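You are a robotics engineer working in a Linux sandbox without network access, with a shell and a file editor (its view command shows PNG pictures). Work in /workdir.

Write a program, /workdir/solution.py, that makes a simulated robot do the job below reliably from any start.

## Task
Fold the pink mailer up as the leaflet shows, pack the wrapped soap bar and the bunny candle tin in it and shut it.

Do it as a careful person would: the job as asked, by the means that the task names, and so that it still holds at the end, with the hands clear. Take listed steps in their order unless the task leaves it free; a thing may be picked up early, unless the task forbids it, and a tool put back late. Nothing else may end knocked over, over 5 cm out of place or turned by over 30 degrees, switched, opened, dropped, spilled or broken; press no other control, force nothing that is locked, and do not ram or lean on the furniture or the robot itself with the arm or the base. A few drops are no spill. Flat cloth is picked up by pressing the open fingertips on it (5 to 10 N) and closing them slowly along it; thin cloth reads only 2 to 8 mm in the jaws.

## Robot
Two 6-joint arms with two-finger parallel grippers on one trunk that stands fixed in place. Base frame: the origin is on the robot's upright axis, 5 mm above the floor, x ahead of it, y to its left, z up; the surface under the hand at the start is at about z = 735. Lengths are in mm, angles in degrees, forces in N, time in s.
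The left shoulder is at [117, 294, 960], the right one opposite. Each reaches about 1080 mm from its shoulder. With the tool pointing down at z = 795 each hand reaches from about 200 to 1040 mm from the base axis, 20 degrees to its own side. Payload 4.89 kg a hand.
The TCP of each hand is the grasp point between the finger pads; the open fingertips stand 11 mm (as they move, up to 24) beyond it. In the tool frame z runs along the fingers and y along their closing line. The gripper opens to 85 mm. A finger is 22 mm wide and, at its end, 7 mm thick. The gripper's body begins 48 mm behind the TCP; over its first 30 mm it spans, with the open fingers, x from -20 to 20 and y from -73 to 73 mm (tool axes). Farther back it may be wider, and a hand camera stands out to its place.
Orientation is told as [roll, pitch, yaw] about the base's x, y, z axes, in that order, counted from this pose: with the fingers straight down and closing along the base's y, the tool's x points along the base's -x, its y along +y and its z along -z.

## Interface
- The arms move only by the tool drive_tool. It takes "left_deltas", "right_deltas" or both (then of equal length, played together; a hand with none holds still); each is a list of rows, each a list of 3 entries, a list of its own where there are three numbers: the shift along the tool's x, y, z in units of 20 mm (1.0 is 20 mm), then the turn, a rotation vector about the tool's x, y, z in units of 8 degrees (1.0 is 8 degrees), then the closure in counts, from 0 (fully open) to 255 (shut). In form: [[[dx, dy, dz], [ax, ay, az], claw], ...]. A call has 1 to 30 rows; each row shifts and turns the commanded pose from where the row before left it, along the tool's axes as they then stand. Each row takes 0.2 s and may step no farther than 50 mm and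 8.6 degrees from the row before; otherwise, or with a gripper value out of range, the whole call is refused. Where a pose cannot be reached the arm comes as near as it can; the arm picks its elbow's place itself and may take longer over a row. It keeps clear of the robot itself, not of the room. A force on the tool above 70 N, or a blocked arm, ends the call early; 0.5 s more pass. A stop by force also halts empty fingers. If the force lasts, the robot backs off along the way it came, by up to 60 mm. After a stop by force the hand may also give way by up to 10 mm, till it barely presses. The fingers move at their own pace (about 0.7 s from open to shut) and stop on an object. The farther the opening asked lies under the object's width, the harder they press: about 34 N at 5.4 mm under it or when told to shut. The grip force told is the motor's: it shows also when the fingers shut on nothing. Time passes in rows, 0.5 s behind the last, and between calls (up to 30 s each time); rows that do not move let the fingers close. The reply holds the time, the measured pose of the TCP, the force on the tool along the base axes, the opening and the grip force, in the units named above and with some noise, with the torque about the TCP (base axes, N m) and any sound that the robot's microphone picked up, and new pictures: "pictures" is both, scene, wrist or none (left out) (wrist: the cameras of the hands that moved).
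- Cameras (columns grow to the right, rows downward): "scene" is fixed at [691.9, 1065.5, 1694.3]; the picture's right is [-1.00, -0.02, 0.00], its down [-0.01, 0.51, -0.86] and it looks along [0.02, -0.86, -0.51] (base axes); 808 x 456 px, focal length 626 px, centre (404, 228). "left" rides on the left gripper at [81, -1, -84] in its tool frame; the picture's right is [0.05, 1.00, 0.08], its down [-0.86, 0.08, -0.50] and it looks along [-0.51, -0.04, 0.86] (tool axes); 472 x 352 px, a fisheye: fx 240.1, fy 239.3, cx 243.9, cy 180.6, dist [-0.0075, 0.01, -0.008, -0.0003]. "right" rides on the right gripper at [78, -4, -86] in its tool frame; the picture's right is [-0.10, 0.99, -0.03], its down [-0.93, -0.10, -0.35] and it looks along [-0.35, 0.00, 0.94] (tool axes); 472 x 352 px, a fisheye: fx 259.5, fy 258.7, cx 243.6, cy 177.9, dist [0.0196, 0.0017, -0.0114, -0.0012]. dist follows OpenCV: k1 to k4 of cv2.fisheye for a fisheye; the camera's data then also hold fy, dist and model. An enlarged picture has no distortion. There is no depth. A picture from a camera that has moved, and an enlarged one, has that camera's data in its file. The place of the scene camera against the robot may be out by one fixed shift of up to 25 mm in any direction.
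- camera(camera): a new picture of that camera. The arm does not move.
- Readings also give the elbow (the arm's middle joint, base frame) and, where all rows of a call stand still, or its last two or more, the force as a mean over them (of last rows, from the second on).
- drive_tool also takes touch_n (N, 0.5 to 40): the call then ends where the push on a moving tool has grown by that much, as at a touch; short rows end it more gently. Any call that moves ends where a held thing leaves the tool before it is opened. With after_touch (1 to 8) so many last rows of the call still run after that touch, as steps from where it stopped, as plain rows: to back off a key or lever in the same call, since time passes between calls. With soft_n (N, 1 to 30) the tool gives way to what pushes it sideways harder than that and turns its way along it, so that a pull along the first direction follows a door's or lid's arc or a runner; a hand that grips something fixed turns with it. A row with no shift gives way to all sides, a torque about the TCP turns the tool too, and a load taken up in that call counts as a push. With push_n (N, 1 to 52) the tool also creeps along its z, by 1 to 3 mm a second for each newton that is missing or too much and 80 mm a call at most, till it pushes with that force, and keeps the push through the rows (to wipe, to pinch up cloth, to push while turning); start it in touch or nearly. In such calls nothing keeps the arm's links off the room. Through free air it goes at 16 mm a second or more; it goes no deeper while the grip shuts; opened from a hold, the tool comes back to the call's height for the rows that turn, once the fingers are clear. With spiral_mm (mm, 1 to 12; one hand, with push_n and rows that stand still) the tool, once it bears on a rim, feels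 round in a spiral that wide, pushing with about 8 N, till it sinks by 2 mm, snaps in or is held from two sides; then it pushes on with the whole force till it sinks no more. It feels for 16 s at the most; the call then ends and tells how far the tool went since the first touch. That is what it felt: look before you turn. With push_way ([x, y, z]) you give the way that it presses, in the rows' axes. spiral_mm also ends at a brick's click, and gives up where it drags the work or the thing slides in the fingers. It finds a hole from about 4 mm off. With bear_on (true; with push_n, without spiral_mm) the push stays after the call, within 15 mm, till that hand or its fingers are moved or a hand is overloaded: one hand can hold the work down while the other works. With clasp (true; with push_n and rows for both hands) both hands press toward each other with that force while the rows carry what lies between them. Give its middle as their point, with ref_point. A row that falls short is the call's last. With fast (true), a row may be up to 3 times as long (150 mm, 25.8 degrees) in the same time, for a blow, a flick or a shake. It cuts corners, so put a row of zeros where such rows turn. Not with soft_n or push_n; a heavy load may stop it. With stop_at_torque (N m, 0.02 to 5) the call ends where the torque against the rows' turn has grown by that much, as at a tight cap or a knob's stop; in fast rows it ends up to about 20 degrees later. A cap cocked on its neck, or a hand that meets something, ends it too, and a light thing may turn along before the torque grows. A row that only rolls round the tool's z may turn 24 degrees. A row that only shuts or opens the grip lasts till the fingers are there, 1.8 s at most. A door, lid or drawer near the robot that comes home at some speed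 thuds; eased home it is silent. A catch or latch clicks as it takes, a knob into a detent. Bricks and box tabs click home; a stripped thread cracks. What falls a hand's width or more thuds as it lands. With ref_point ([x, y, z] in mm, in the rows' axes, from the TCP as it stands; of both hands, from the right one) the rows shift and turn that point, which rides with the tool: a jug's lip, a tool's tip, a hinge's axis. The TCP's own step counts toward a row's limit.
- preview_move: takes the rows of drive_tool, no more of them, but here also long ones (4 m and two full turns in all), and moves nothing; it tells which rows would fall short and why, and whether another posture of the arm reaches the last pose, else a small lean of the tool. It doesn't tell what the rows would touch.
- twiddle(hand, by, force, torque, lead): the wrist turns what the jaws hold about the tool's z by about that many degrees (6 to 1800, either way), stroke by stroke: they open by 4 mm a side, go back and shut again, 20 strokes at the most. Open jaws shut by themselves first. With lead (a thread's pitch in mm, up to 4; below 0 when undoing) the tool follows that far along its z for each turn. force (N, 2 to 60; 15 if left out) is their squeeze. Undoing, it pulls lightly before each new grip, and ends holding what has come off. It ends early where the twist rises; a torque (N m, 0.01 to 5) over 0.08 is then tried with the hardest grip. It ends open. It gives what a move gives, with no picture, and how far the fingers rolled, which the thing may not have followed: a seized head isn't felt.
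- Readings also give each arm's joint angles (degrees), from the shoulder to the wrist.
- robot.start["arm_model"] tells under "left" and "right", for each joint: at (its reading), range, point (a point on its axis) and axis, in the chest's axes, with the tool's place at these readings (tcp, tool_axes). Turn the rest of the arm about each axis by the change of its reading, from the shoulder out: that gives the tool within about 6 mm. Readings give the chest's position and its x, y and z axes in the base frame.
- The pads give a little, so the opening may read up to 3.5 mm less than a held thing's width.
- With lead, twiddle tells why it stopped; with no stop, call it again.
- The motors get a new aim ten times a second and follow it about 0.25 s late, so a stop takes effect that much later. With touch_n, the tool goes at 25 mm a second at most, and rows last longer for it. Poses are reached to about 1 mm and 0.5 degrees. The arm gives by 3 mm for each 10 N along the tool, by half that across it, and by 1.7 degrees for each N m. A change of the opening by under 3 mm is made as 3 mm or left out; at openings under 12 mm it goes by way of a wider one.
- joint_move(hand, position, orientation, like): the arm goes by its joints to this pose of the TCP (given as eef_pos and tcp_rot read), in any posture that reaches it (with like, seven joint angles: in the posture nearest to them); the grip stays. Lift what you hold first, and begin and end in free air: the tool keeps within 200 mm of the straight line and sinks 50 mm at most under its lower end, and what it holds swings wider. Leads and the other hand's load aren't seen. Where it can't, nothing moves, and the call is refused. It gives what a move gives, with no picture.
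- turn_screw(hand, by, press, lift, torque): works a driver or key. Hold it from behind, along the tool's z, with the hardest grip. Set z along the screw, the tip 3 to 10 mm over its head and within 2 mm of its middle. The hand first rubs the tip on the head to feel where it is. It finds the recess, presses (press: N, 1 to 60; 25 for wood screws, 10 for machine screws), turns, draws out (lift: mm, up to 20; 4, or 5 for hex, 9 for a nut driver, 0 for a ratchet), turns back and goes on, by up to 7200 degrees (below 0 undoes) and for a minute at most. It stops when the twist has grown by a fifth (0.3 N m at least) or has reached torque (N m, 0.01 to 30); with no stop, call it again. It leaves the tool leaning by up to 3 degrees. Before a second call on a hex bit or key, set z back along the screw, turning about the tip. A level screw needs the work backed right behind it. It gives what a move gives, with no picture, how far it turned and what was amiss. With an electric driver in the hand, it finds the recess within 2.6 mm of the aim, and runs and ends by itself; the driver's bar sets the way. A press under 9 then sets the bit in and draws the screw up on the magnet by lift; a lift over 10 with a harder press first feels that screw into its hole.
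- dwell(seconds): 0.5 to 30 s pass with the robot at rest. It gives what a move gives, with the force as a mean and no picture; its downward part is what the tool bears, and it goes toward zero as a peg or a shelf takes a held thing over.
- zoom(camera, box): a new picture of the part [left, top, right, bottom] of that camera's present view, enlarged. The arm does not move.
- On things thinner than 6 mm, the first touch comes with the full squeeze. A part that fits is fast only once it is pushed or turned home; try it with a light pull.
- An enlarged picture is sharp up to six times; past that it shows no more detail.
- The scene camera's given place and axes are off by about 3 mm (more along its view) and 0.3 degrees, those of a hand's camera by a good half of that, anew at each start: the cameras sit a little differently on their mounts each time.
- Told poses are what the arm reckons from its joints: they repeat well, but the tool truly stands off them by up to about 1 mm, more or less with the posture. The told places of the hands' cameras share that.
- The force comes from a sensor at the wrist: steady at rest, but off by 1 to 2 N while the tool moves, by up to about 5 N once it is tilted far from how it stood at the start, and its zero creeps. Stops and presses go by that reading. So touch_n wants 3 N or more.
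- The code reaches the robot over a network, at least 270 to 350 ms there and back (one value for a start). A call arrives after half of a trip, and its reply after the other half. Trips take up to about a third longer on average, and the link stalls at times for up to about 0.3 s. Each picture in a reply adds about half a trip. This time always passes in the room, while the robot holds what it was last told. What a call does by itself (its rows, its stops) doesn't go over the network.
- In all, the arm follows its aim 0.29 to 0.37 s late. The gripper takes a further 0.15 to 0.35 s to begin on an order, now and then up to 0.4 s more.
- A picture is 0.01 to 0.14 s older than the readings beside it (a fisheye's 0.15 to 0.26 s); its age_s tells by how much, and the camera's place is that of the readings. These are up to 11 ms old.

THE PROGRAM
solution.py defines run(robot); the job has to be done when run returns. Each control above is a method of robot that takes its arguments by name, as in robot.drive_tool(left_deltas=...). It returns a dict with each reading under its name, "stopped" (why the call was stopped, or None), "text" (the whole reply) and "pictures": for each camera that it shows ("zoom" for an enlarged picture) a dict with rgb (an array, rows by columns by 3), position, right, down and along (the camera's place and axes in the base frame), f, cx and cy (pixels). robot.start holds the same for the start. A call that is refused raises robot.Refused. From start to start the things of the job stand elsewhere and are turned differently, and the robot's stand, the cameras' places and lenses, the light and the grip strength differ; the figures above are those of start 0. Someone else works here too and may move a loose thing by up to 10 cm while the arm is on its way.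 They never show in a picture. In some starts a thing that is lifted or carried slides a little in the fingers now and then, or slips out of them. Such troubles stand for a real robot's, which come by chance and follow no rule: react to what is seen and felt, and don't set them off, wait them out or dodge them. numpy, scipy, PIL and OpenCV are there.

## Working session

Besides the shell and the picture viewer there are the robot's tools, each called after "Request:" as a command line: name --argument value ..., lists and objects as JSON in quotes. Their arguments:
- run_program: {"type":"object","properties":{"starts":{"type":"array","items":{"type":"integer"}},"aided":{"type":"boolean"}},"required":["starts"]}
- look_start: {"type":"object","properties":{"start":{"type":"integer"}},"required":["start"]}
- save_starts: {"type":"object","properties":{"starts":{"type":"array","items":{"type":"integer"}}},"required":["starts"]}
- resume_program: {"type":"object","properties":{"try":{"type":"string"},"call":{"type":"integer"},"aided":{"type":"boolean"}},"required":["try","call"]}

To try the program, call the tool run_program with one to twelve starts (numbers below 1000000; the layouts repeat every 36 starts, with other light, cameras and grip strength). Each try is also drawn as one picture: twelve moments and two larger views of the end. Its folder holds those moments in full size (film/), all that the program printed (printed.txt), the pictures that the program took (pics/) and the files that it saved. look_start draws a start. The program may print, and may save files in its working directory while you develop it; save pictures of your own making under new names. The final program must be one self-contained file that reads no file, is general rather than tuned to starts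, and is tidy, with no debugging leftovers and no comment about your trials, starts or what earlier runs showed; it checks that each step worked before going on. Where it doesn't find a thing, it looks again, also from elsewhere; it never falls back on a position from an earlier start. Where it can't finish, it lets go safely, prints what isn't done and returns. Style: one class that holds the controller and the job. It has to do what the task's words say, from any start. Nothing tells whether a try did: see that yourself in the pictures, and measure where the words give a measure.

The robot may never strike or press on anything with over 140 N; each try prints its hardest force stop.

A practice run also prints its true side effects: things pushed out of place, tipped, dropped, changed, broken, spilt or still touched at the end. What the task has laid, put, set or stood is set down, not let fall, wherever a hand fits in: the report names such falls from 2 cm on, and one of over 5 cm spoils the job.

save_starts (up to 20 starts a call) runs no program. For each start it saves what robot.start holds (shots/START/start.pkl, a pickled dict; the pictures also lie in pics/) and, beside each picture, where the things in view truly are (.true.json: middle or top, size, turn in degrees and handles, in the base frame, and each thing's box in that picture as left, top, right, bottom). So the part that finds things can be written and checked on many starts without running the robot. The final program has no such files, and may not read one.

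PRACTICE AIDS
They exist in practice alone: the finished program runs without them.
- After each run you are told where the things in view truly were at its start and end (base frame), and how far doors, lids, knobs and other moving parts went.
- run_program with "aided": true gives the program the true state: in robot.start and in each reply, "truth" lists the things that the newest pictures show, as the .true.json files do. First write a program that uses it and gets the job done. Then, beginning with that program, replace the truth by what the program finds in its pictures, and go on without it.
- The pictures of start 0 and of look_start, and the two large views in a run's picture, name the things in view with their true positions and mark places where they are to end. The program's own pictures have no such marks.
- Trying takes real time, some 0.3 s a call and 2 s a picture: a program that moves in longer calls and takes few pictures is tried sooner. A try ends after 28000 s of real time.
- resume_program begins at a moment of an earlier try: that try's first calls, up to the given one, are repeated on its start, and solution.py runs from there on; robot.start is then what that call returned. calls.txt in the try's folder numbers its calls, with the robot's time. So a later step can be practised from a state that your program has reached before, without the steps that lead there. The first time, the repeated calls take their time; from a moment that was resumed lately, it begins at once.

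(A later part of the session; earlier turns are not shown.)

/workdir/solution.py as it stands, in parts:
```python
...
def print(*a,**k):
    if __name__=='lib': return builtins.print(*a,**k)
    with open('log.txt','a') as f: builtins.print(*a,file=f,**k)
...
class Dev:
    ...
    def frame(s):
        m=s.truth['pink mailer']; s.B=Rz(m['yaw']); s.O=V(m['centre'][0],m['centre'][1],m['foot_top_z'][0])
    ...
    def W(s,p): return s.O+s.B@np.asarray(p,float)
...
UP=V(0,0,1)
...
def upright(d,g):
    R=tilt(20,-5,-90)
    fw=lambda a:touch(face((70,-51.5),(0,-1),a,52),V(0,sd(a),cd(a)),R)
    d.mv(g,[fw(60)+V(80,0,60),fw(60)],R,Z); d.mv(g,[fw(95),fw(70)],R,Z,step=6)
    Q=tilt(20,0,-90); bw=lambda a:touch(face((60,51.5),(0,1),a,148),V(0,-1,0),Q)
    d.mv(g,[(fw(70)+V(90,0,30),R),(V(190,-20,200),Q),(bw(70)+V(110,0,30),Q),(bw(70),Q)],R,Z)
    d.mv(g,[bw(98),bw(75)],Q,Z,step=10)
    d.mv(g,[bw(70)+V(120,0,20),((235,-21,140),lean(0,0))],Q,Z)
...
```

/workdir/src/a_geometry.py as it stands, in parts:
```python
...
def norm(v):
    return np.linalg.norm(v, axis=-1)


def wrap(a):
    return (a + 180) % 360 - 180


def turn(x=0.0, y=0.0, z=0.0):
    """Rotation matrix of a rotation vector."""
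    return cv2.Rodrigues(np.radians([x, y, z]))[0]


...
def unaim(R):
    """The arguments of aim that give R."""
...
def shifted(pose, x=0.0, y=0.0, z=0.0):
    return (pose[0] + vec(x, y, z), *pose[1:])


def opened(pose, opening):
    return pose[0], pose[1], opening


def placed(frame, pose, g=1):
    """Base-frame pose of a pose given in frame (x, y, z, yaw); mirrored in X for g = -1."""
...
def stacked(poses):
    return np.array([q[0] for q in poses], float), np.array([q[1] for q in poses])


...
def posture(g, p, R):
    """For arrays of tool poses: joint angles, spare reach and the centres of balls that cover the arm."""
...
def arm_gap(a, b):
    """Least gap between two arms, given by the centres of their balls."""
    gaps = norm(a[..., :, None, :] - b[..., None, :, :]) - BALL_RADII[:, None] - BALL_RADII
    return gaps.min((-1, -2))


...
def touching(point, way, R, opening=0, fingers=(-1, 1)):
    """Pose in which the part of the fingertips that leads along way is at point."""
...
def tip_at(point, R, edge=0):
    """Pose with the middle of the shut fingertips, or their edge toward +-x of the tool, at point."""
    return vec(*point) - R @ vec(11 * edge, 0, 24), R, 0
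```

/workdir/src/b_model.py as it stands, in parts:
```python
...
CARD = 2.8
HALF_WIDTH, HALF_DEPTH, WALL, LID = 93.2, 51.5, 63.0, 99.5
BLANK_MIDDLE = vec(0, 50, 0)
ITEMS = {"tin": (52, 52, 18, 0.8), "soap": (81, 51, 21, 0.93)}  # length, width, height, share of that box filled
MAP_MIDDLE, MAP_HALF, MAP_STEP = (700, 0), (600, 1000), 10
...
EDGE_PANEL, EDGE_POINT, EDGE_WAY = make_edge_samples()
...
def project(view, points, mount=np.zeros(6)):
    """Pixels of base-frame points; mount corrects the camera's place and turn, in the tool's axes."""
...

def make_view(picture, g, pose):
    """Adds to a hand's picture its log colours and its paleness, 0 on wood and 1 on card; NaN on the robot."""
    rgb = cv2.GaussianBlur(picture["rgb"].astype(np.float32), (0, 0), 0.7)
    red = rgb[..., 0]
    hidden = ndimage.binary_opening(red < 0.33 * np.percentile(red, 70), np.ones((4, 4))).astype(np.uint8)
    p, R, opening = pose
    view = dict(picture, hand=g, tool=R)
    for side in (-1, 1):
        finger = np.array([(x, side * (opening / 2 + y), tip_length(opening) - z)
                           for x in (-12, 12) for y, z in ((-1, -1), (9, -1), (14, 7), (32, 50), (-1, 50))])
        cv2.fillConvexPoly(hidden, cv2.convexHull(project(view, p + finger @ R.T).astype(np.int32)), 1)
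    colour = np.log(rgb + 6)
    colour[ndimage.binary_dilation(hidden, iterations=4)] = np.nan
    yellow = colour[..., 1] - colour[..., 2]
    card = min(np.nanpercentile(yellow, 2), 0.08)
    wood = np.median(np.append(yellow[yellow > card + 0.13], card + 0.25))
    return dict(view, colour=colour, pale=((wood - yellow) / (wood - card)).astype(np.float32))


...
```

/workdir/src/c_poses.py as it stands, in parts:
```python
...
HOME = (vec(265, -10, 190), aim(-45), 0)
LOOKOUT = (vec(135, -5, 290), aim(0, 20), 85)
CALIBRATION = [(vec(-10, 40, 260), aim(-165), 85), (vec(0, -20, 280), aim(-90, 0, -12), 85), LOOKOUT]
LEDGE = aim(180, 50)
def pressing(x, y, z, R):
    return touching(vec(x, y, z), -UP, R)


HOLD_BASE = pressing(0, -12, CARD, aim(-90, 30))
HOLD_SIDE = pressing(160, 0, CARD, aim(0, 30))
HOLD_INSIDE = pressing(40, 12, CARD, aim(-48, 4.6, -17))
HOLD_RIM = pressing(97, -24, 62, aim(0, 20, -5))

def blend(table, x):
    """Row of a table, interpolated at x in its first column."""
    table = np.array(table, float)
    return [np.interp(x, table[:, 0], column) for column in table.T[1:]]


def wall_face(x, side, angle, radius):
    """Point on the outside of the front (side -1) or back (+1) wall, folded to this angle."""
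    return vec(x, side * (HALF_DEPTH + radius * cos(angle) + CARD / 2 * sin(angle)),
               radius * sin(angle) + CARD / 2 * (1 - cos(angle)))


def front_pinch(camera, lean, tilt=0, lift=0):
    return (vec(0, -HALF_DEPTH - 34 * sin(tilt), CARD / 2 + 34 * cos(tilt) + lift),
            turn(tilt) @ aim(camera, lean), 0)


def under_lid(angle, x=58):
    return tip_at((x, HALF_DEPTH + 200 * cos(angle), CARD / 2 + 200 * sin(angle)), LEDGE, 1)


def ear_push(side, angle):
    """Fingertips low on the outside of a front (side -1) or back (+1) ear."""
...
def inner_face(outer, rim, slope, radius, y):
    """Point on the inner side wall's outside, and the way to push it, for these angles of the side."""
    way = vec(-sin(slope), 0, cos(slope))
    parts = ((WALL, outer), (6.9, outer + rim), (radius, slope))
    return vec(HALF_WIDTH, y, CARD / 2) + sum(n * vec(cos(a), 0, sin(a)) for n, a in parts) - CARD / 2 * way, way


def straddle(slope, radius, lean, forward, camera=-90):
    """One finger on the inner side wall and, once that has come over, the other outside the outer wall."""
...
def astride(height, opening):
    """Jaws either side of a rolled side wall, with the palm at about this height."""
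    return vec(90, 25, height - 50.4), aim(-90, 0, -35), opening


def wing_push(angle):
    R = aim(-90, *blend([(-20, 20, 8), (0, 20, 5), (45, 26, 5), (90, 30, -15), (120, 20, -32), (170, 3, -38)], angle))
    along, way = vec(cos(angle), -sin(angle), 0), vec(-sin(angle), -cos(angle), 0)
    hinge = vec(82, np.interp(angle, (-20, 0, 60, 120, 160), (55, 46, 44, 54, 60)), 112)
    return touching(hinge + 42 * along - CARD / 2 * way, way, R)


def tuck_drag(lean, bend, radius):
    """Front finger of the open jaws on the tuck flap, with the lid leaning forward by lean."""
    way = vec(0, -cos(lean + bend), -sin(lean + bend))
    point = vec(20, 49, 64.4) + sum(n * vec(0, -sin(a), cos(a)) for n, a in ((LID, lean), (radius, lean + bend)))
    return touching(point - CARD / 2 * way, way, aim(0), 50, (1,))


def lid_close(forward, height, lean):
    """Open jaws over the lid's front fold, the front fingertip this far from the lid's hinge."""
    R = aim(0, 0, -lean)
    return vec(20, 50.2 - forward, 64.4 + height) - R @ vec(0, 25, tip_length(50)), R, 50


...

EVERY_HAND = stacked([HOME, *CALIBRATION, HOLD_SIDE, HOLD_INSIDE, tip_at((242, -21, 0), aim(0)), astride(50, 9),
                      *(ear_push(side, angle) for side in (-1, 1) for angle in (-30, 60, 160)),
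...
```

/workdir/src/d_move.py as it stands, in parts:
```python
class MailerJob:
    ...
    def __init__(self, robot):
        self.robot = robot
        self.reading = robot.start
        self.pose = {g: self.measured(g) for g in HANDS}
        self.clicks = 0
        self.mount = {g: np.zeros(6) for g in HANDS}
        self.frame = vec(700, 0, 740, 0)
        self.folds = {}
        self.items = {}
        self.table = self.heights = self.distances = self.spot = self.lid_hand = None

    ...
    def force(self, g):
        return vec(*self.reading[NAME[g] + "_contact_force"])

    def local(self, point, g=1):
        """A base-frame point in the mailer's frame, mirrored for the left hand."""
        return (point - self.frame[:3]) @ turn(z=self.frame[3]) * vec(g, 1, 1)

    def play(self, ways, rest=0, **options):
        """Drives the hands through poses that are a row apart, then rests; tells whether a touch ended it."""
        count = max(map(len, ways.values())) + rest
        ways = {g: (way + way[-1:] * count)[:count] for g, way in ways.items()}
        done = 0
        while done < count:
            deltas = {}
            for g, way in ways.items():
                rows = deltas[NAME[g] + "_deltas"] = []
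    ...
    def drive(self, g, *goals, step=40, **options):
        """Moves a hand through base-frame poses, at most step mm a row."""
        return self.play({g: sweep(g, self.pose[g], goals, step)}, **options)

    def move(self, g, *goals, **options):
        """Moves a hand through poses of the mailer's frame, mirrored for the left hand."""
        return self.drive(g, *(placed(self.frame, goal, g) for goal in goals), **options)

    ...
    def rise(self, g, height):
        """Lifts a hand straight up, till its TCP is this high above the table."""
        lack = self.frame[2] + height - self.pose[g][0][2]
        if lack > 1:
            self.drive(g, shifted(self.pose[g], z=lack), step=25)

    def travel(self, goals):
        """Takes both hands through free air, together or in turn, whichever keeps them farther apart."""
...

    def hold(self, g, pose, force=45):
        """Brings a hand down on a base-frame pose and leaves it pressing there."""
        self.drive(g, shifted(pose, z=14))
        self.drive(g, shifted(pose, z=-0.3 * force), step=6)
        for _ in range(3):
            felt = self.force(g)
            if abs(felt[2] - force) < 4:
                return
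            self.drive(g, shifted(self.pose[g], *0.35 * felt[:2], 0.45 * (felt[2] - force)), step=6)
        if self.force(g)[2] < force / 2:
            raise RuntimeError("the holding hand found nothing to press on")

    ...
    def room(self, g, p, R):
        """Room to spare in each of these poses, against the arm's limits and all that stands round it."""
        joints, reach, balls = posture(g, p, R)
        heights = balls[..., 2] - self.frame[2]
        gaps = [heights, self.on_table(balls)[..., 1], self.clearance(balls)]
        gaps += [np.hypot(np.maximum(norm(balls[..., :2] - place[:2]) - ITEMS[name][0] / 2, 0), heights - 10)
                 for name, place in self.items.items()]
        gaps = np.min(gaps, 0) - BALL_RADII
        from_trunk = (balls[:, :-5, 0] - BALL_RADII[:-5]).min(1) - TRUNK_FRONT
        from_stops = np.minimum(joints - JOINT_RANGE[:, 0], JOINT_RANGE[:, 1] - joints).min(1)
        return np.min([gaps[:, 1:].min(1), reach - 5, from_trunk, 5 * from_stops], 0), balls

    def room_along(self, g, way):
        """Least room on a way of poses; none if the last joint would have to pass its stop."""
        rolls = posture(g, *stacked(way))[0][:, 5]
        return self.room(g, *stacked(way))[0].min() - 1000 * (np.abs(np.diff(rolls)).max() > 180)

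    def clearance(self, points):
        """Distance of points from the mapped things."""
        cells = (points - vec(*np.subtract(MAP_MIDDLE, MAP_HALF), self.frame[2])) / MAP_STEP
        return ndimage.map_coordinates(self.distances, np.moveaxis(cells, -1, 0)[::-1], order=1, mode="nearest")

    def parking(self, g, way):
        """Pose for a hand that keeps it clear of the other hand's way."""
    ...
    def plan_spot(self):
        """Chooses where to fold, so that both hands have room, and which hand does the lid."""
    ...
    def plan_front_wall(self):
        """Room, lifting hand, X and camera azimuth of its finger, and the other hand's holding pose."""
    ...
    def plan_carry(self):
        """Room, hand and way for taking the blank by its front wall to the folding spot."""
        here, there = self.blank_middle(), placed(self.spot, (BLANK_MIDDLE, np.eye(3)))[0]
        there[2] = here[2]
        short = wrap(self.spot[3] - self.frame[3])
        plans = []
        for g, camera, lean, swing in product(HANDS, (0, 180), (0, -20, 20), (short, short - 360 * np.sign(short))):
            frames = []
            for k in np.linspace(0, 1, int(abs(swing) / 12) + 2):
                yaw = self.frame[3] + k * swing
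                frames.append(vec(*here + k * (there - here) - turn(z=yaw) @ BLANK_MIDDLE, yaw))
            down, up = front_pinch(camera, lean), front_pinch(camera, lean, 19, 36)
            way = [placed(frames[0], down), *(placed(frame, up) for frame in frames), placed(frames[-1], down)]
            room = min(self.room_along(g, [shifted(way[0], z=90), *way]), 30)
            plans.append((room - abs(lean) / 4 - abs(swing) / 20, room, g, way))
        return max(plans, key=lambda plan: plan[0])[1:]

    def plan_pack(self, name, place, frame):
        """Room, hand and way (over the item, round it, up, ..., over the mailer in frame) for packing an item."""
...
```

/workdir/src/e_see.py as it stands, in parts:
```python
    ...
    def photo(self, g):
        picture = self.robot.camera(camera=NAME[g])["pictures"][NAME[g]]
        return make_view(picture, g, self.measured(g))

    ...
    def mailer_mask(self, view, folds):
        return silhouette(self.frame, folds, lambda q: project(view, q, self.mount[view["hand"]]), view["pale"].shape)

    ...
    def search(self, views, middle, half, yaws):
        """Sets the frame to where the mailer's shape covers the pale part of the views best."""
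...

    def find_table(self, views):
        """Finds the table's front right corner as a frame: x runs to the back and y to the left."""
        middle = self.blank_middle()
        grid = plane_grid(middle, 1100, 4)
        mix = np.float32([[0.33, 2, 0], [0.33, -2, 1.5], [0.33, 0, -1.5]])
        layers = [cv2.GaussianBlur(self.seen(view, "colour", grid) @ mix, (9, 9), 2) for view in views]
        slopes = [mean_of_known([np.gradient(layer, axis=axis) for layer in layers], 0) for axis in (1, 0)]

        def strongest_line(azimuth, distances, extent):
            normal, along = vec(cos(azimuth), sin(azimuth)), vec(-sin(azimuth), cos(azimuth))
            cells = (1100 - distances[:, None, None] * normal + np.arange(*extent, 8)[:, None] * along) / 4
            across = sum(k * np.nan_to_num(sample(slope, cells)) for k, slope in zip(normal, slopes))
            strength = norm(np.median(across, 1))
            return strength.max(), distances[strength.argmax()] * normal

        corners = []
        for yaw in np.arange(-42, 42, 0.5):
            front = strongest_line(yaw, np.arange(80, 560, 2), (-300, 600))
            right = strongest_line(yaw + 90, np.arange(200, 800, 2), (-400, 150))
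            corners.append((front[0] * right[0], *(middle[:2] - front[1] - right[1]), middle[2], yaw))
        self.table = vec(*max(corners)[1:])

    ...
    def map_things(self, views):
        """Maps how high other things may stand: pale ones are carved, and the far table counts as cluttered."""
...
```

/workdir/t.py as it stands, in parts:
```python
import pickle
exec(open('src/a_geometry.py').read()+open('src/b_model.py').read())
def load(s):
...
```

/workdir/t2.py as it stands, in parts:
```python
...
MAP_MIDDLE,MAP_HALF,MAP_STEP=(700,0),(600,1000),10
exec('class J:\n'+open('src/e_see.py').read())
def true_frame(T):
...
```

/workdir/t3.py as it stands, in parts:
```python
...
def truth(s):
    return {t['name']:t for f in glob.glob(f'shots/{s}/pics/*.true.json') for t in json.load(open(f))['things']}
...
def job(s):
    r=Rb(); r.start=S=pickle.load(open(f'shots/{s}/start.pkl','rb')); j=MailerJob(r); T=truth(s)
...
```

```bash
cd /workdir && python3 - <<'E'
import re
def sub(f,a,b):
    s=open(f).read(); assert a in s,(f,a); open(f,'w').write(s.replace(a,b))
sub('src/c_poses.py','pressing(97, -24, 62, aim(0, 20, -5))','pressing(91.5, -24, 66, aim(0, 20, -5))')
sub('src/c_poses.py','astride(50, 9)','astride(64, 9)')
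sub('src/d_move.py','gaps = [heights, self.on_table','gaps = [self.on_table')
sub('src/d_move.py','''        return np.min([gaps[:, 1:].min(1), reach - 5, from_trunk, 5 * from_stops], 0), balls''','''        from_table = (heights - BALL_RADII)[:, 1:].min(1)
        return np.min([gaps[:, 1:].min(1), 3 * from_table, reach - 5, from_trunk, 5 * from_stops], 0), balls''')
sub('src/d_move.py','''    def play(self''','''    def fingertip(self, g, edge=0):
        p, R, _ = self.measured(g)
        return self.local(p + R @ vec(11 * edge, 0, 24), g)

    def play(self''')
sub('src/d_move.py','''        self.drive(g, shifted(pose, z=14))
        self.drive(g, shifted(pose, z=-0.3 * force), step=6)''','''        self.drive(g, shifted(pose, z=90))
        if self.drive(g, shifted(pose, z=12), step=5, touch_n=8):
            raise RuntimeError("the holding hand met something on its way")
        self.drive(g, shifted(pose, z=-0.3 * force), step=6)''')
sub('src/d_move.py','''    def hold(self''','''    def gather(self, pose):
        """Takes both hands to a pose of the mailer's frame and its mirror image."""
        self.travel({g: placed(self.frame, pose, g) for g in HANDS})

    def hold(self''')
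sub('src/d_move.py','''        for g, camera, lean, swing in product(HANDS, (0, 180), (0, -20, 20), (short, short - 360 * np.sign(short))):
            frames = []
            for k in np.linspace(0, 1, int(abs(swing) / 12) + 2):
                yaw = self.frame[3] + k * swing
                frames.append(vec(*here + k * (there - here) - turn(z=yaw) @ BLANK_MIDDLE, yaw))
            down, up = front_pinch(camera, lean), front_pinch(camera, lean, 19, 36)
            way = [placed(frames[0], down), *(placed(frame, up) for frame in frames), placed(frames[-1], down)]
            room = min(self.room_along(g, [shifted(way[0], z=90), *way]), 30)
            plans.append((room - abs(lean) / 4 - abs(swing) / 20, room, g, way))
''','''        for swing, detour in product((short, short - 360 * np.sign(short)), (0, 60, 130)):
            frames = []
            for k in np.linspace(0, 1, int(abs(swing) / 12) + 8):
                yaw = self.frame[3] + swing * np.interp(k, (detour / 700, 1 - detour / 900), (0, 1))
                middle = here + k * (there - here) - vec(detour * abs(sin(180 * k)) ** 0.7, 0, 0)
                frames.append(vec(*middle - turn(z=yaw) @ BLANK_MIDDLE, yaw))
            outline = np.array([placed(frame, (EDGE_POINT, np.eye(3)))[0] for frame in frames])
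            free = self.clearance(outline).min(1)
            free = min(30, free.min() + 30 - min(30, free[0], free[-1]), outline[..., 0].min() - TRUNK_FRONT)
            for g, camera, lean in product(HANDS, (0, 180), (0, -20, 20)):
                down, up = front_pinch(camera, lean), front_pinch(camera, lean, 19, 36)
                way = [placed(frames[0], down), *(placed(frame, up) for frame in frames), placed(frames[-1], down)]
                room = min(self.room_along(g, [shifted(way[0], z=150), *way]), 30)
                plans.append((room + free - abs(lean) / 4 - abs(swing) / 20 - detour / 40, room, g, way))
''')
sub('src/e_see.py','''        return make_view(picture, g, self.measured(g))''','''        return make_view(picture, g, self.measured(g), posture(-g, *stacked([self.measured(-g)]))[2][0])''')
sub('src/b_model.py','def make_view(picture, g, pose):','def make_view(picture, g, pose, other_arm=()):')
sub('src/b_model.py','''    colour = np.log(rgb + 6)''','''    for ball, radius in zip(other_arm, BALL_RADII):
        sight = ball - view["position"]
        if sight @ view["along"] > 0.3 * norm(sight):
            cv2.circle(hidden, project(view, ball).astype(int).tolist(), int(view["f"] * radius / norm(sight)), 1, -1)
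    colour = np.log(rgb + 6)''')
sub('src/e_see.py','''    def find_table(self''','''    def scan(self, views, name):
        """Sets a fold to the angle whose silhouette suits the views best, or as near as can be to its last."""
        last = self.folds.get(name, 0)
        pales = [np.nan_to_num(np.clip(view["pale"], 0, 1) - 0.5) for view in views]

        def agreement(angle):
            masks = [self.mailer_mask(view, {**self.folds, name: angle}) for view in views]
            return sum((mask * pale).sum() for mask, pale in zip(masks, pales)) - abs(angle - last) / 2

        self.folds[name] = max([last, *range(-20 if "ear" in name[0] else 0, 125, 8)], key=agreement)

    def look(self, hands, *moved):
        """Finds the mailer again and measures the folds named in moved; returns how far it has shifted."""
        views = [self.photo(g) for g in hands]
        before, folds = self.frame, dict(self.folds)
        free = {*moved, *self.springy}
        for lost in (False, True):
            if lost:
                self.search(views, before, 200, before[3] + np.arange(-60, 61, 5))
            self.fit(views, free, reach=(20, 8))
            for name in moved:
                self.scan(views, name)
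            if self.fit(views, free) > 0.6:
                return norm(self.frame[:2] - before[:2]) + 2 * abs(wrap(self.frame[3] - before[3]))
            self.frame, self.folds = before, dict(folds)
        raise RuntimeError("the mailer is not where it was")

    def find_table(self''')
sub('src/d_move.py','''        self.items = {}
''','''        self.springy = set()
        self.items = {}
''')
E
cat > src/f_steps.py <<'E'
    # ------------------------------------------------------------ folding

    def survey(self):
        """Finds the mailer, the table's edges, the items and whatever else stands there."""
        views = []
        for x, y, lean in ((540, 420, 0), (450, 220, 14), (560, 220, -16)):
            self.travel({g: (vec(x + 30 * self.attempt, -g * (y - 15 * self.attempt), 1170 - (y - 220) / 2),
                             aim(180, lean), 85) for g in HANDS})
            views += [self.photo(g) for g in HANDS]
        self.search(views, (700, -50), (330, 700), range(0, 360, 5))
        if self.fit(views, self.springy, reach=(25, 12, 5), level=True) < 0.6:
            raise RuntimeError("the mailer was not found")
        self.find_table(views)
        if len(self.find_items(views, self.frame, 700, 4)) < len(ITEMS):
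            raise RuntimeError("the soap and the tin were not both found")
        self.map_things(views)

    def expect(self, name, least, most):
        if not least <= self.folds[name] <= most:
            raise RuntimeError(f"the fold {name} stands at {self.folds[name]:.0f} degrees")

    def steady(self, g, pose, force=45):
        """Holds the mailer down for hand g, which then checks that it has stayed in place."""
        self.hold(-g, placed(self.frame, pose, -g), force)
        if self.look([g]) > 10:
            raise RuntimeError("the mailer has shifted")

    def lift_flap(self, g, hinge, out, length, R, first=36, second=60):
        """Pries a flat flap up by its cut edge, then gets under it and raises it farther."""
        hinge, out = vec(*hinge, 0), vec(*out, 0)
        edge = -np.sign(R[:, 0] @ out)

        def at(radius, angle, height):
            return tip_at(hinge + radius * (out * cos(angle) + UP * sin(angle)) + UP * height, R, edge)

        self.move(g, *(at(length + 8, 0, z) for z in (35, 6, 1, -3.5)))
        floor = self.fingertip(g, edge)[2]
        self.move(g, at(length - 5, 0, floor - 3), step=4)
        length = (self.fingertip(g, edge) - hinge) @ out
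        self.move(g, *(at(length - np.interp(a, (0, 8, first), (5, 8.5, 9)), a, floor - np.interp(a, (0, 8), (2, 0)))
                       for a in (1.5, 3, 5, 7, 9, 12, 15, *np.linspace(19, first, 5))))
        rest = 0.6 * (first - 12)
        below = floor + 1 - length * sin(rest)
        self.move(g, at(length - 7, first - 8, floor), at(length - 3, rest + 6, floor), at(length + 4, rest + 2, floor),
                  at(length + 3, 0, floor + 1),
                  *(at(length - np.interp(a, (20, 45), (5, 1)), a, below) for a in np.linspace(rest + 1, second, 9)))

    def fold_front_wall(self):
        _, g, x, camera, holding = self.plan_front_wall()
        R, edge = aim(camera), np.sign(camera)
        lookout = opened(tip_at((g * x, -100, 190), R), 85)
        self.travel({g: placed(self.frame, lookout, g), -g: shifted(holding, z=120)})
        self.hold(-g, holding)
        self.frame[2] += (self.measured(-g)[0] - holding[0])[2]
        if self.look([g], "front") > 25:
            raise RuntimeError("the mailer has shifted")

        def behind(angle):
            return tip_at(wall_face(g * x, -1, angle, 55), R, edge)

        self.lift_flap(g, (g * x, -HALF_DEPTH), (0, -1), WALL, R)
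        self.move(g, *map(behind, (*range(80, 151, 10), 157)))
        self.robot.dwell(seconds=6)
        self.move(g, *map(behind, range(140, 69, -14)), tip_at((g * x, -75, 95), R, edge), lookout)
        self.folds.update({"front": 89, ("front ear", 1): -20, ("front ear", -1): -20})
        self.springy |= set(self.folds)
        self.look([g], "front")
        self.expect("front", 75, 105)
        self.rise(-g, 200)

    def carry(self):
        """Takes the blank by its front wall to where both hands can work on it."""
        self.plan_spot()
        _, g, way = self.plan_carry()
        over = opened(shifted(way[0], z=150), 85)
        self.travel({g: over, -g: self.parking(-g, [over, *way])})
        before = self.frame
        if self.look([g]) > 8:
            raise RuntimeError("the mailer has shifted")
        self.frame = before
        self.drive(g, opened(shifted(way[0], z=60), 60), opened(way[0], 60), step=25)
        if not 1.5 < self.grip(g, 0) < 6:
            raise RuntimeError("the front wall is not in the jaws")
        self.drive(g, *way[1:], step=12)
        self.grip(g, 50)
        self.rise(g, 150)
        self.frame = vec(*self.spot[:2], self.frame[2], self.spot[3])
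        self.gather(LOOKOUT)
        if self.look(HANDS) > 25:
            raise RuntimeError("the mailer has not arrived")

    def calibrate(self):
        """Looks at the blank from several sides, to learn how the cameras sit on the hands."""
        views = []
        for g in HANDS:
            self.move(-g, shifted(HOME, z=80))
            for pose in CALIBRATION:
                self.move(g, pose, rest=1)
                views.append(self.photo(g))
        self.gather(LOOKOUT)
        if self.fit(views, self.springy, calibrate=True) < 0.6:
            raise RuntimeError("the views of the mailer do not agree")

    def curl_tuck(self):
        """Bends the tuck flap up, so that a finger can get under the lid."""
        g = self.lid_hand
        self.steady(g, HOLD_BASE, 49)
        self.move(g, tip_at((100, 200, 110), aim(-45)), tip_at((0, 285, 60), aim(-90)))
        self.lift_flap(g, (0, 214), (0, 1), 56.8, aim(-90), second=76)
        self.move(g, *(tip_at(point, aim(-90), 1) for point in ((0, 245, 36), (0, 275, 30), (0, 275, 70))), LOOKOUT)
        self.folds["tuck"] = 36
        self.springy.add("tuck")
        self.look([g], "tuck")
        self.expect("tuck", 27, 70)

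    def fold_back_wall(self):
        g = self.lid_hand
        self.curl_tuck()
        self.move(g, *(tip_at((x, 252, z), LEDGE, 1) for x, z in ((94, 70), (92, 18.5), (70, 18.5), (62, 19))))
        self.move(g, *(under_lid(a, 62) for a in (8, 12, 16, 21, 27)),
                  *map(under_lid, (*range(34, 105, 7), *range(94, 43, -10))))
        self.move(-g, shifted(HOLD_BASE, z=27), shifted(HOLD_BASE, 30, 7, 90))
        self.hold(-g, placed(self.frame, shifted(HOLD_SIDE, 12), -g), 40)
        R = aim(180, 10)
        pushes = [tip_at(wall_face(20, 1, a, 54) + vec(0, 6, 2), R) for a in (130, 138, 145, 151, 157)]
        self.move(g, *map(under_lid, range(54, 145, 10)), *pushes)
        self.robot.dwell(seconds=6)
        self.move(g, pushes[1], *(tip_at(point, R) for point in ((40, -83, 136), (50, 18, 193), (60, 113, 192))),
                  tip_at((200, 130, 170), aim(-90)), shifted(HOME, z=60), LOOKOUT)
        self.rise(-g, 120)
        self.folds.update({"back": 89, "lid": 4, ("back ear", 1): -16, ("back ear", -1): -16})
        self.springy |= set(self.folds)
        self.gather(LOOKOUT)
        self.look(HANDS, "back")
        self.expect("back", 78, 100)

    def fold_ears(self, g):
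        ears = [("back ear", g), ("front ear", g)]
        self.steady(g, HOLD_SIDE, 40)
        for side in (1, -1):
            beside = shifted(ear_push(side, -30), 12, 14 * side)
            R = beside[1]
            self.move(g, *([tip_at((220, 40, 190), R), tip_at((200, 60, 100), R), shifted(beside, 25, 0, 30)] if side > 0
                           else [tip_at((150, -20, 85), R), shifted(beside, z=75)]), beside)
            self.move(g, *(ear_push(side, a) for a in (*range(-30, 151, 15), 160)), rest=8)
            self.move(g, ear_push(side, 145), ear_push(side, 130), shifted(ear_push(side, 130), 4, -6 - 6 * side, 62))
        self.move(g, tip_at((150, -20, 130), aim(-60)))
        self.rise(-g, 120)
        self.folds.update(dict.fromkeys(ears, 88))
        self.gather(LOOKOUT)
        self.look(HANDS, *ears)
        for ear in ears:
            self.expect(ear, 55, 125)

    def square_walls(self, g):
        """Pushes the front and back walls fully upright."""
        def front(a):
            return touching(wall_face(70, -1, a, 52), vec(0, sin(a), cos(a)), aim(-90, 20, -5))

        def back(a):
            return touching(wall_face(60, 1, a, 148), vec(0, -1, 0), aim(-90, 20))

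        self.move(g, shifted(front(60), 110, 0, 130), shifted(front(60), 80, 0, 60), front(60))
        self.move(g, front(95), front(70), step=6)
        self.move(g, shifted(front(70), 90, 0, 30), (vec(190, -20, 200), aim(-90, 20), 0),
                  shifted(back(70), 110, 0, 30), back(70))
        self.move(g, back(98), back(75), step=10)
        self.move(g, shifted(back(70), 120, 0, 20))

    def roll_side(self, g):
        """Raises a side wall, rolls its inner half over the ears and presses its tab home."""
        if ("outer", -g) in self.folds:
            self.move(-g, shifted(astride(200, 26), 60, -40), astride(130, 26), astride(66, 26), step=25)
            self.move(-g, astride(60, 5), rest=3)
            if not 6 < self.measured(-g)[2] < 13:
                raise RuntimeError("the finished side wall is not in the jaws")
            self.look([g])
        else:
            self.steady(g, HOLD_INSIDE)
            self.square_walls(g)
        self.move(g, tip_at((240, -21, 140), aim(0)))
        self.lift_flap(g, (161, -21), (1, 0), WALL, aim(0), 42, 66)
        self.move(g, *(tip_at(inner_face(a, 12, *blend([(20, 85, 48), (90, 140, 22)], a), -21)[0], aim(0, a / 5), -1)
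                       for a in range(20, 91, 10)), step=8)
        self.move(g, *(straddle(140, 21, 19, 6, camera) for camera in range(-15, -91, -15)))
        self.move(g, *(straddle(*row) for row in ((155, 23, 20, 8), (170, 26, 20, 10), (185, 29, 18, 13),
                                                  (200, 31, 15, 16), (215, 34, 12, 20), (230, 38, 9, 24),
                                                  (245, 44, 5, 28), (256, 49, 2, 32))), step=4, rest=1)
        self.move(g, astride(73, 14), step=3, rest=2)
        clicks = self.clicks
        for height, opening in ((72, 9), (52, 9), (46, 4), (72, 4), (72, 9), (46, 9)):
            self.move(g, astride(height, opening), step=3, rest=4)
            if self.clicks > clicks:
                break
        else:
            raise RuntimeError("the side wall's tab did not click home")
        self.move(g, astride(48, 9), step=3, rest=2)
        self.folds.update({("outer", g): 90, ("rim", g): 92, ("inner", g): 88,
                           ("front ear", g): 90, ("back ear", g): 90, "front": 89, "back": 90})
        self.springy &= {"lid", "tuck"}
        for hand in (g, -g):
            if ("outer", hand) in self.folds:
                self.move(hand, astride(68, 9), astride(68, 26), rest=3)
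            self.rise(hand, 110)
            self.move(hand, (vec(170, -50, 190), aim(-70, 10, -10), 26))
        self.gather(LOOKOUT)
        self.look(HANDS, ("outer", g))
        self.expect(("outer", g), 80, 100)

    # ------------------------------------------------------------ packing and shutting

    def pack(self, name):
        _, g, grip, way = self.plan_pack(name, self.items[name], self.frame)
        self.gather(shifted(HOME, z=110))
        R = turn(z=unaim(way[0][1])[0]) @ aim(0, -10)
        lookout = (self.items[name][:3] + UP * 230 - R @ vec(80, 0, -85), R, 85)
        self.travel({g: shifted(lookout, z=150), -g: self.parking(-g, [lookout, *way])})
        self.drive(g, lookout, rest=1)
        before = self.items[name]
        if name not in self.find_items([self.photo(g)], before, 200, 1.5):
            raise RuntimeError(f"the {name} is not where it was")
        _, g, grip, way = self.plan_pack(name, self.items[name], self.frame)
        self.drive(g, way[2], rest=1)
        self.photo(g)
        if self.drive(g, way[1], step=5, touch_n=10):
            raise RuntimeError(f"the fingers did not get round the {name}")
        width = self.grip(g, ITEMS[name][1] - 14)
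        if abs(width - ITEMS[name][1]) > 9:
            raise RuntimeError(f"the {name} is not in the jaws")
        self.photo(g)
        self.drive(g, *(opened(pose, width - 8) for pose in way[2:]), step=25, rest=1)
        self.photo(g)
        del self.items[name]
        x = -20 * g if self.items else 24 * self.free_side
        inside = placed(self.frame, shifted(opened(grip, width - 8), x, 2, CARD))
        self.drive(g, shifted(inside, z=75))
        self.drive(g, shifted(inside, z=-3), step=5, touch_n=6)
        self.grip(g, width + 10)
        self.drive(g, *(opened(pose, width + 10) for pose in (shifted(inside, z=65), way[-1])))
        if self.items:
            self.free_side = g
            R = aim(-90, 0, -20)
            self.move(g, *(tip_at(point, R) for point in ((30, -20, 90), (30, 2, 70), (30, 2, 12))), step=15)
            self.move(g, tip_at((width / 2 + 9 - 44, 2, 12), R), step=5)
            self.move(g, *(tip_at(point, R) for point in ((5, 2, 14), (5, 2, 70), (5, -20, 100))))
        self.move(g, (vec(150, -60, 200), aim(-70, 10, -10), 85))
        self.gather(LOOKOUT)
        self.look(HANDS)

    def fold_wing(self, g):
        self.steady(g, HOLD_RIM, 35)
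        first = wing_push(-20)
        self.move(g, (vec(220, -20, 190), first[1], 0), shifted(first, 70, 0, 30), first)
        self.move(g, *map(wing_push, (*range(0, 151, 15), 158)), rest=15)
        self.move(g, wing_push(140), wing_push(125), shifted(wing_push(110), y=-30), (vec(200, -40, 190), aim(-60), 0))
        self.rise(-g, 130)
        self.folds["wing", g] = 93
        self.gather(LOOKOUT)
        self.look(HANDS, ("wing", g))
        self.expect(("wing", g), 80, 125)

    def shut(self):
        """Folds the tuck flap down, steers it in behind the front wall and presses the lid home."""
        g = self.lid_hand
        self.steady(g, HOLD_RIM, 35)
        first = tuck_drag(-8, 25, 46)
        self.move(g, shifted(first, z=40), first)
        self.move(g, *(tuck_drag(*row) for row in ((6, 36, 46), (9, 50, 45), (12, 65, 44), (15, 80, 42), (18, 95, 39),
                                                   (22, 105, 37), (30, 112, 36))), step=4)
        for row in ((80, 50, 5), (86, 32, 10), (88, 18, 15), (88, 10, 15), (88, 5, 15), (100, 14, 5), (112, 15, 0),
                    (126, 7, 0)):
            self.move(g, lid_close(*row), step=3)
            if self.force(g)[2] > 25:
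                raise RuntimeError("the tuck flap did not go in")
        self.move(g, lid_close(130, 0, 0), lid_close(130, -12, 0), step=3)
        self.robot.dwell(seconds=8)
        for hand in HANDS:
            self.rise(hand, 160)
        self.folds.update({"lid": 90, "tuck": 90})
        self.gather(LOOKOUT)
        self.look(HANDS, "lid")
        self.expect("lid", 85, 100)

    def steps(self):
        yield "find the things", self.survey
        yield "fold the front wall up", self.fold_front_wall
        yield "move the mailer to a free spot", self.carry
        yield "measure the mailer's place", self.calibrate
        yield "fold the back wall up", self.fold_back_wall
        for g in HANDS:
            yield f"fold the {NAME[g]} ears in", self.fold_ears, g
        for g in HANDS:
            yield f"roll the {NAME[g]} side wall in", self.roll_side, g
        for name in ("soap", "tin"):
            yield f"pack the {name}", self.pack, name
        for g in HANDS:
            yield f"fold the lid's {NAME[g]} wing", self.fold_wing, g
        yield "shut the lid", self.shut

E
cat > dev.py <<'E'

# ---- dev wrapper
import pickle,traceback,os,time,zlib
np.set_printoptions(precision=1,suppress=True,linewidth=220)
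def log(*a):
    with open('log.txt','a') as f: print(*a,file=f)
def short(n): return n[0]+n[-1] if isinstance(n,str) else 'lr'[n[1]>0]+''.join(w[0] for w in n[0].split())
class Spy:
    def __init__(s,r): s.r=r; s.n=0; s.start=r.start; s.Refused=r.Refused; s.truth={}; s.take(r.start); s.t=0; s.said={}
    def take(s,x):
        s.fresh={t['name']:t for t in x.get('truth') or []}; s.truth.update(s.fresh); s.t=x.get('time',getattr(s,'t',0)); return x
    def __getattr__(s,n):
        def f(**k):
            s.n+=1; x=s.take(getattr(s.r,n)(**k))
            e=' | '.join(l for l in x['text'].split('\n') if l.startswith('heard'))
            if e or (x.get('stopped') and n!='camera'): log('     !',s.n,e,(x.get('stopped') or '')[:70])
            return x
        return f
class Dev(MailerJob):
    attempt=0
    def tr(s,all=False):
        o=[]; R=s.robot
        for n,t in sorted(R.fresh.items()):
            if 'now' in t and 'mailer' in n:
                if abs(t['now']-R.said.get(n,0))>1.5 or all and abs(t['now'])>1.5: o.append(''.join(w[0] for w in n.split()[2:])+'=%.0f'%t['now']); R.said[n]=t['now']
            elif n in('pink mailer','wrapped soap bar','bunny candle tin'):
                v=vec(*t['centre'],t['yaw'],t['tilt'])
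                if np.abs(v-R.said.get(n,0)).max()>1.5 or all and n[0]=='p': o.append('%s@%s y%.1f t%d'%(n[0].upper(),s.local(v[:3]),wrap(t['yaw']-s.frame[3]),t['tilt'])); R.said[n]=v
        return ' '.join(o)
    def play(s,ways,rest=0,**k):
        n=max(map(len,ways.values())); W={g:(ways.get(g,[s.pose[g]])+ways.get(g,[s.pose[g]])[-1:]*n)[:n] for g in HANDS}; w=''
        gap=arm_gap(*(posture(g,*stacked(W[g]))[2] for g in HANDS)).min()
        if gap<8: w+=' GAP%d'%gap
        if s.distances is not None:
            for g in ways:
                r=s.room(g,*stacked(W[g]))[0].min()
                if r<0: w+=' ROOM%d'%r
        try: return super().play(ways,rest,**k)
        finally:
            B=turn(z=s.frame[3]); fn=[f for f in traceback.extract_stack() if f.name not in('play','drive','move','travel')][-1]
            log(f'#{s.robot.n} {fn.name}:{fn.lineno}',*(f'{NAME[g][0]} e{((s.measured(g)[0]-s.pose[g][0])@B).round().astype(int)} F{(s.force(g)@B).round().astype(int)} o{s.measured(g)[2]:.0f}' for g in ways),s.tr(),w)
    def photo(s,g):
        v=super().photo(g); n=s.robot.n
        pickle.dump((dict({k:x for k,x in v.items() if k not in('colour','pale')}),s.measured(g),s.measured(-g),s.state(),s.robot.truth),open(f'view{n:03d}.pkl','wb')); return v
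    def fit(s,views,free=(),*a,**k):
        q=super().fit(views,free,*a,**k)
        if k.get('reach')!=(20,8): log(f'   fit#{s.robot.n} n{len(views)} q{q:.2f}',' '.join('%s:%.0f'%(short(n),s.folds[n]) for n in sorted(free,key=short)),'|',s.tr(True),*(s.mount.values() if k.get('calibrate') else ()))
        return q
    def state(s): return {k:v for k,v in s.__dict__.items() if k not in('robot','reading','distances')}
    def steps(s):
        for i,(text,f,*a) in enumerate(super().steps()):
            if FIRST<=i<LAST:
                def step(i=i,f=f,a=a,text=text):
                    log(f'== {i} {text} call {s.robot.n} t{s.robot.t:.0f} cpu{time.process_time():.0f}',s.frame)
                    if not os.path.exists(f'state{i}.pkl'): pickle.dump((s.state(),s.robot.n),open(f'state{i}.pkl','wb'))
                    try: f(*a)
                    except Exception as e:
                        log('FAIL',i,repr(e) if isinstance(e,RuntimeError) else traceback.format_exc()); raise
                yield text,step
def run(robot):
    j=Dev(Spy(robot))
    if FIRST:
        d,j.robot.n=pickle.loads(zlib.decompress(STATE)); j.__dict__.update(d)
        solid=np.arange(0,700,MAP_STEP)[:,None,None]<j.heights; solid[0,0,0]=True; j.distances=(ndimage.distance_transform_edt(~solid)-.5)*MAP_STEP
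    try:
        if RETRY: j.work()
        else:
            for _,f in j.steps(): f()
    except RuntimeError: pass
    finally: log('END t%.0f'%j.robot.t,j.tr(True))
E
cat > mk <<'E'
#!/usr/bin/env python3
# mk [last [rundir first]]   (env RETRY=1: use the retry loop);  mk final
import sys,glob,zlib,os,py_compile
a=sys.argv[1:]; s=''.join(open(f).read() for f in sorted(glob.glob('/workdir/src/*.py')))
if a!=['final']:
    s+=open('/workdir/dev.py').read()+f'LAST={a[0] if a else 99};FIRST={a[2] if len(a)>1 else 0};RETRY={os.environ.get("RETRY",0)}\n'
    if len(a)>1:
        b=open(f'/workdir/runs/{a[1]}/state{a[2]}.pkl','rb').read(); s+=f'STATE={zlib.compress(b)}\n'
        import pickle; print('resume',a[1],'call',pickle.loads(b)[1])
open('/workdir/solution.py','w').write(s); py_compile.compile('/workdir/solution.py',doraise=True)
E
cat > dry.py <<'E'
# kinematic dry run of steps 1.. on cached layouts
import os,sys
exec(open('t3.py').read().split("if __name__")[0]); J={int(s):job(int(s)) for s in sys.argv[1:]}
exec(open('solution.py').read()); FIRST=1; LAST=99
class R:
    class Refused(Exception): pass
    def __init__(s,S): s.start=S; s.st=dict(S,stopped=None)
    def drive_tool(s,**k):
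        for h in ('left','right'):
            if h+'_deltas' in k:
                p=np.array(s.st[h+'_eef_pos']); Q=Rotation.from_euler('xyz',s.st[h+'_tcp_rot'],degrees=True).as_matrix()@aim(180); n=len(k[h+'_deltas']); assert n<=30
                for d,a,c in k[h+'_deltas']:
                    assert norm(d)<2.5 and norm(a)<1.07,(d,a)
                    p=p+Q@d*20; Q=Q@turn(*8*vec(*a)); s.st[h+'_opening']=85*(1-c/255)
                s.st[h+'_eef_pos']=p; s.st[h+'_tcp_rot']=Rotation.from_matrix(Q@aim(180).T).as_euler('xyz',degrees=True)
        s.st['time']+=n*.2+.85
        return dict(s.st)
    def __getattr__(s,n): return lambda **k:dict(s.st)
class D(Dev):
    def look(s,*a): return 0
    def photo(s,g): pass
    def fit(s,*a,**k): return 1
    def find_items(s,*a): return ITEMS
    def hold(s,g,pose,f=0): s.drive(g,shifted(pose,z=90),pose)
    def measured(s,g): p=super().measured(g); return opened(p,9) if abs(p[2]-5)<.3 else p
    def grip(s,g,o): super().grip(g,o); return 3 if o==0 else 51
os.makedirs('/tmp/dry',exist_ok=True); os.chdir('/tmp/dry')
for s,k in J.items():
    open('log.txt','w'); j=D(Spy(R(k.robot.start))); j.__dict__.update({a:getattr(k,a) for a in('frame','items','table','heights','distances')})
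    j.travel({g:(vec(560,-220*g,1170),aim(180,-16),85) for g in HANDS})
    for _,f in j.steps(): f()
    print(s,'t%.0f'%j.robot.t,j.robot.n,'; '.join(l.split()[1]+' '+' '.join(w for w in l.split() if w[:3] in('GAP','ROO')) for l in open('log.txt') if 'GAP' in l or 'ROOM' in l))
E
sed -i 's/self.spot = self.lid_hand = None/self.spot = self.lid_hand = self.free_side = None/' src/d_move.py
./mk && python3 dry.py 4 1 5 6
```

```text
Traceback (most recent call last):
  File "/workdir/dry.py", line 31, in <module>
    for _,f in j.steps(): f()
                          ~^^
  File "<string>", line 1259, in step
  File "<string>", line 1100, in roll_side
RuntimeError: the side wall's tab did not click home
```

```bash
cd /workdir && sed -i "s/dict(S,stopped=None)/dict(S,stopped=None,text='click')/" dry.py && time python3 dry.py 4 1 5 6
```

```text
4 t499 173 pack:1121 ROOM-135; pack:1122 ROOM-124; pack:1127 ROOM-57
1 t499 172 fold_ears:1047 ROOM-18; pack:1121 ROOM-251; pack:1122 ROOM-240; pack:1127 ROOM-176
5 t488 169 fold_ears:1047 ROOM-24; pack:1121 ROOM-51; pack:1122 ROOM-51; pack:1127 ROOM-30
6 t495 172 fold_ears:1047 ROOM-5; pack:1121 ROOM-33; pack:1122 ROOM-33; pack:1127 ROOM-17
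real	0m12.615s
user	0m12.029s
sys	0m0.701s
```

```bash
cd /workdir && ./mk 9 && cat > L <<'E'
#!/bin/bash
# L start [grep-pattern] : log of the newest run of that start
d=$(ls -d /workdir/runs/*_start$1 | tail -1); echo "## $d"; grep -E "${2:-.}" $d/log.txt | cut -c1-${3:-260}
E
```

```text
(no output)
```

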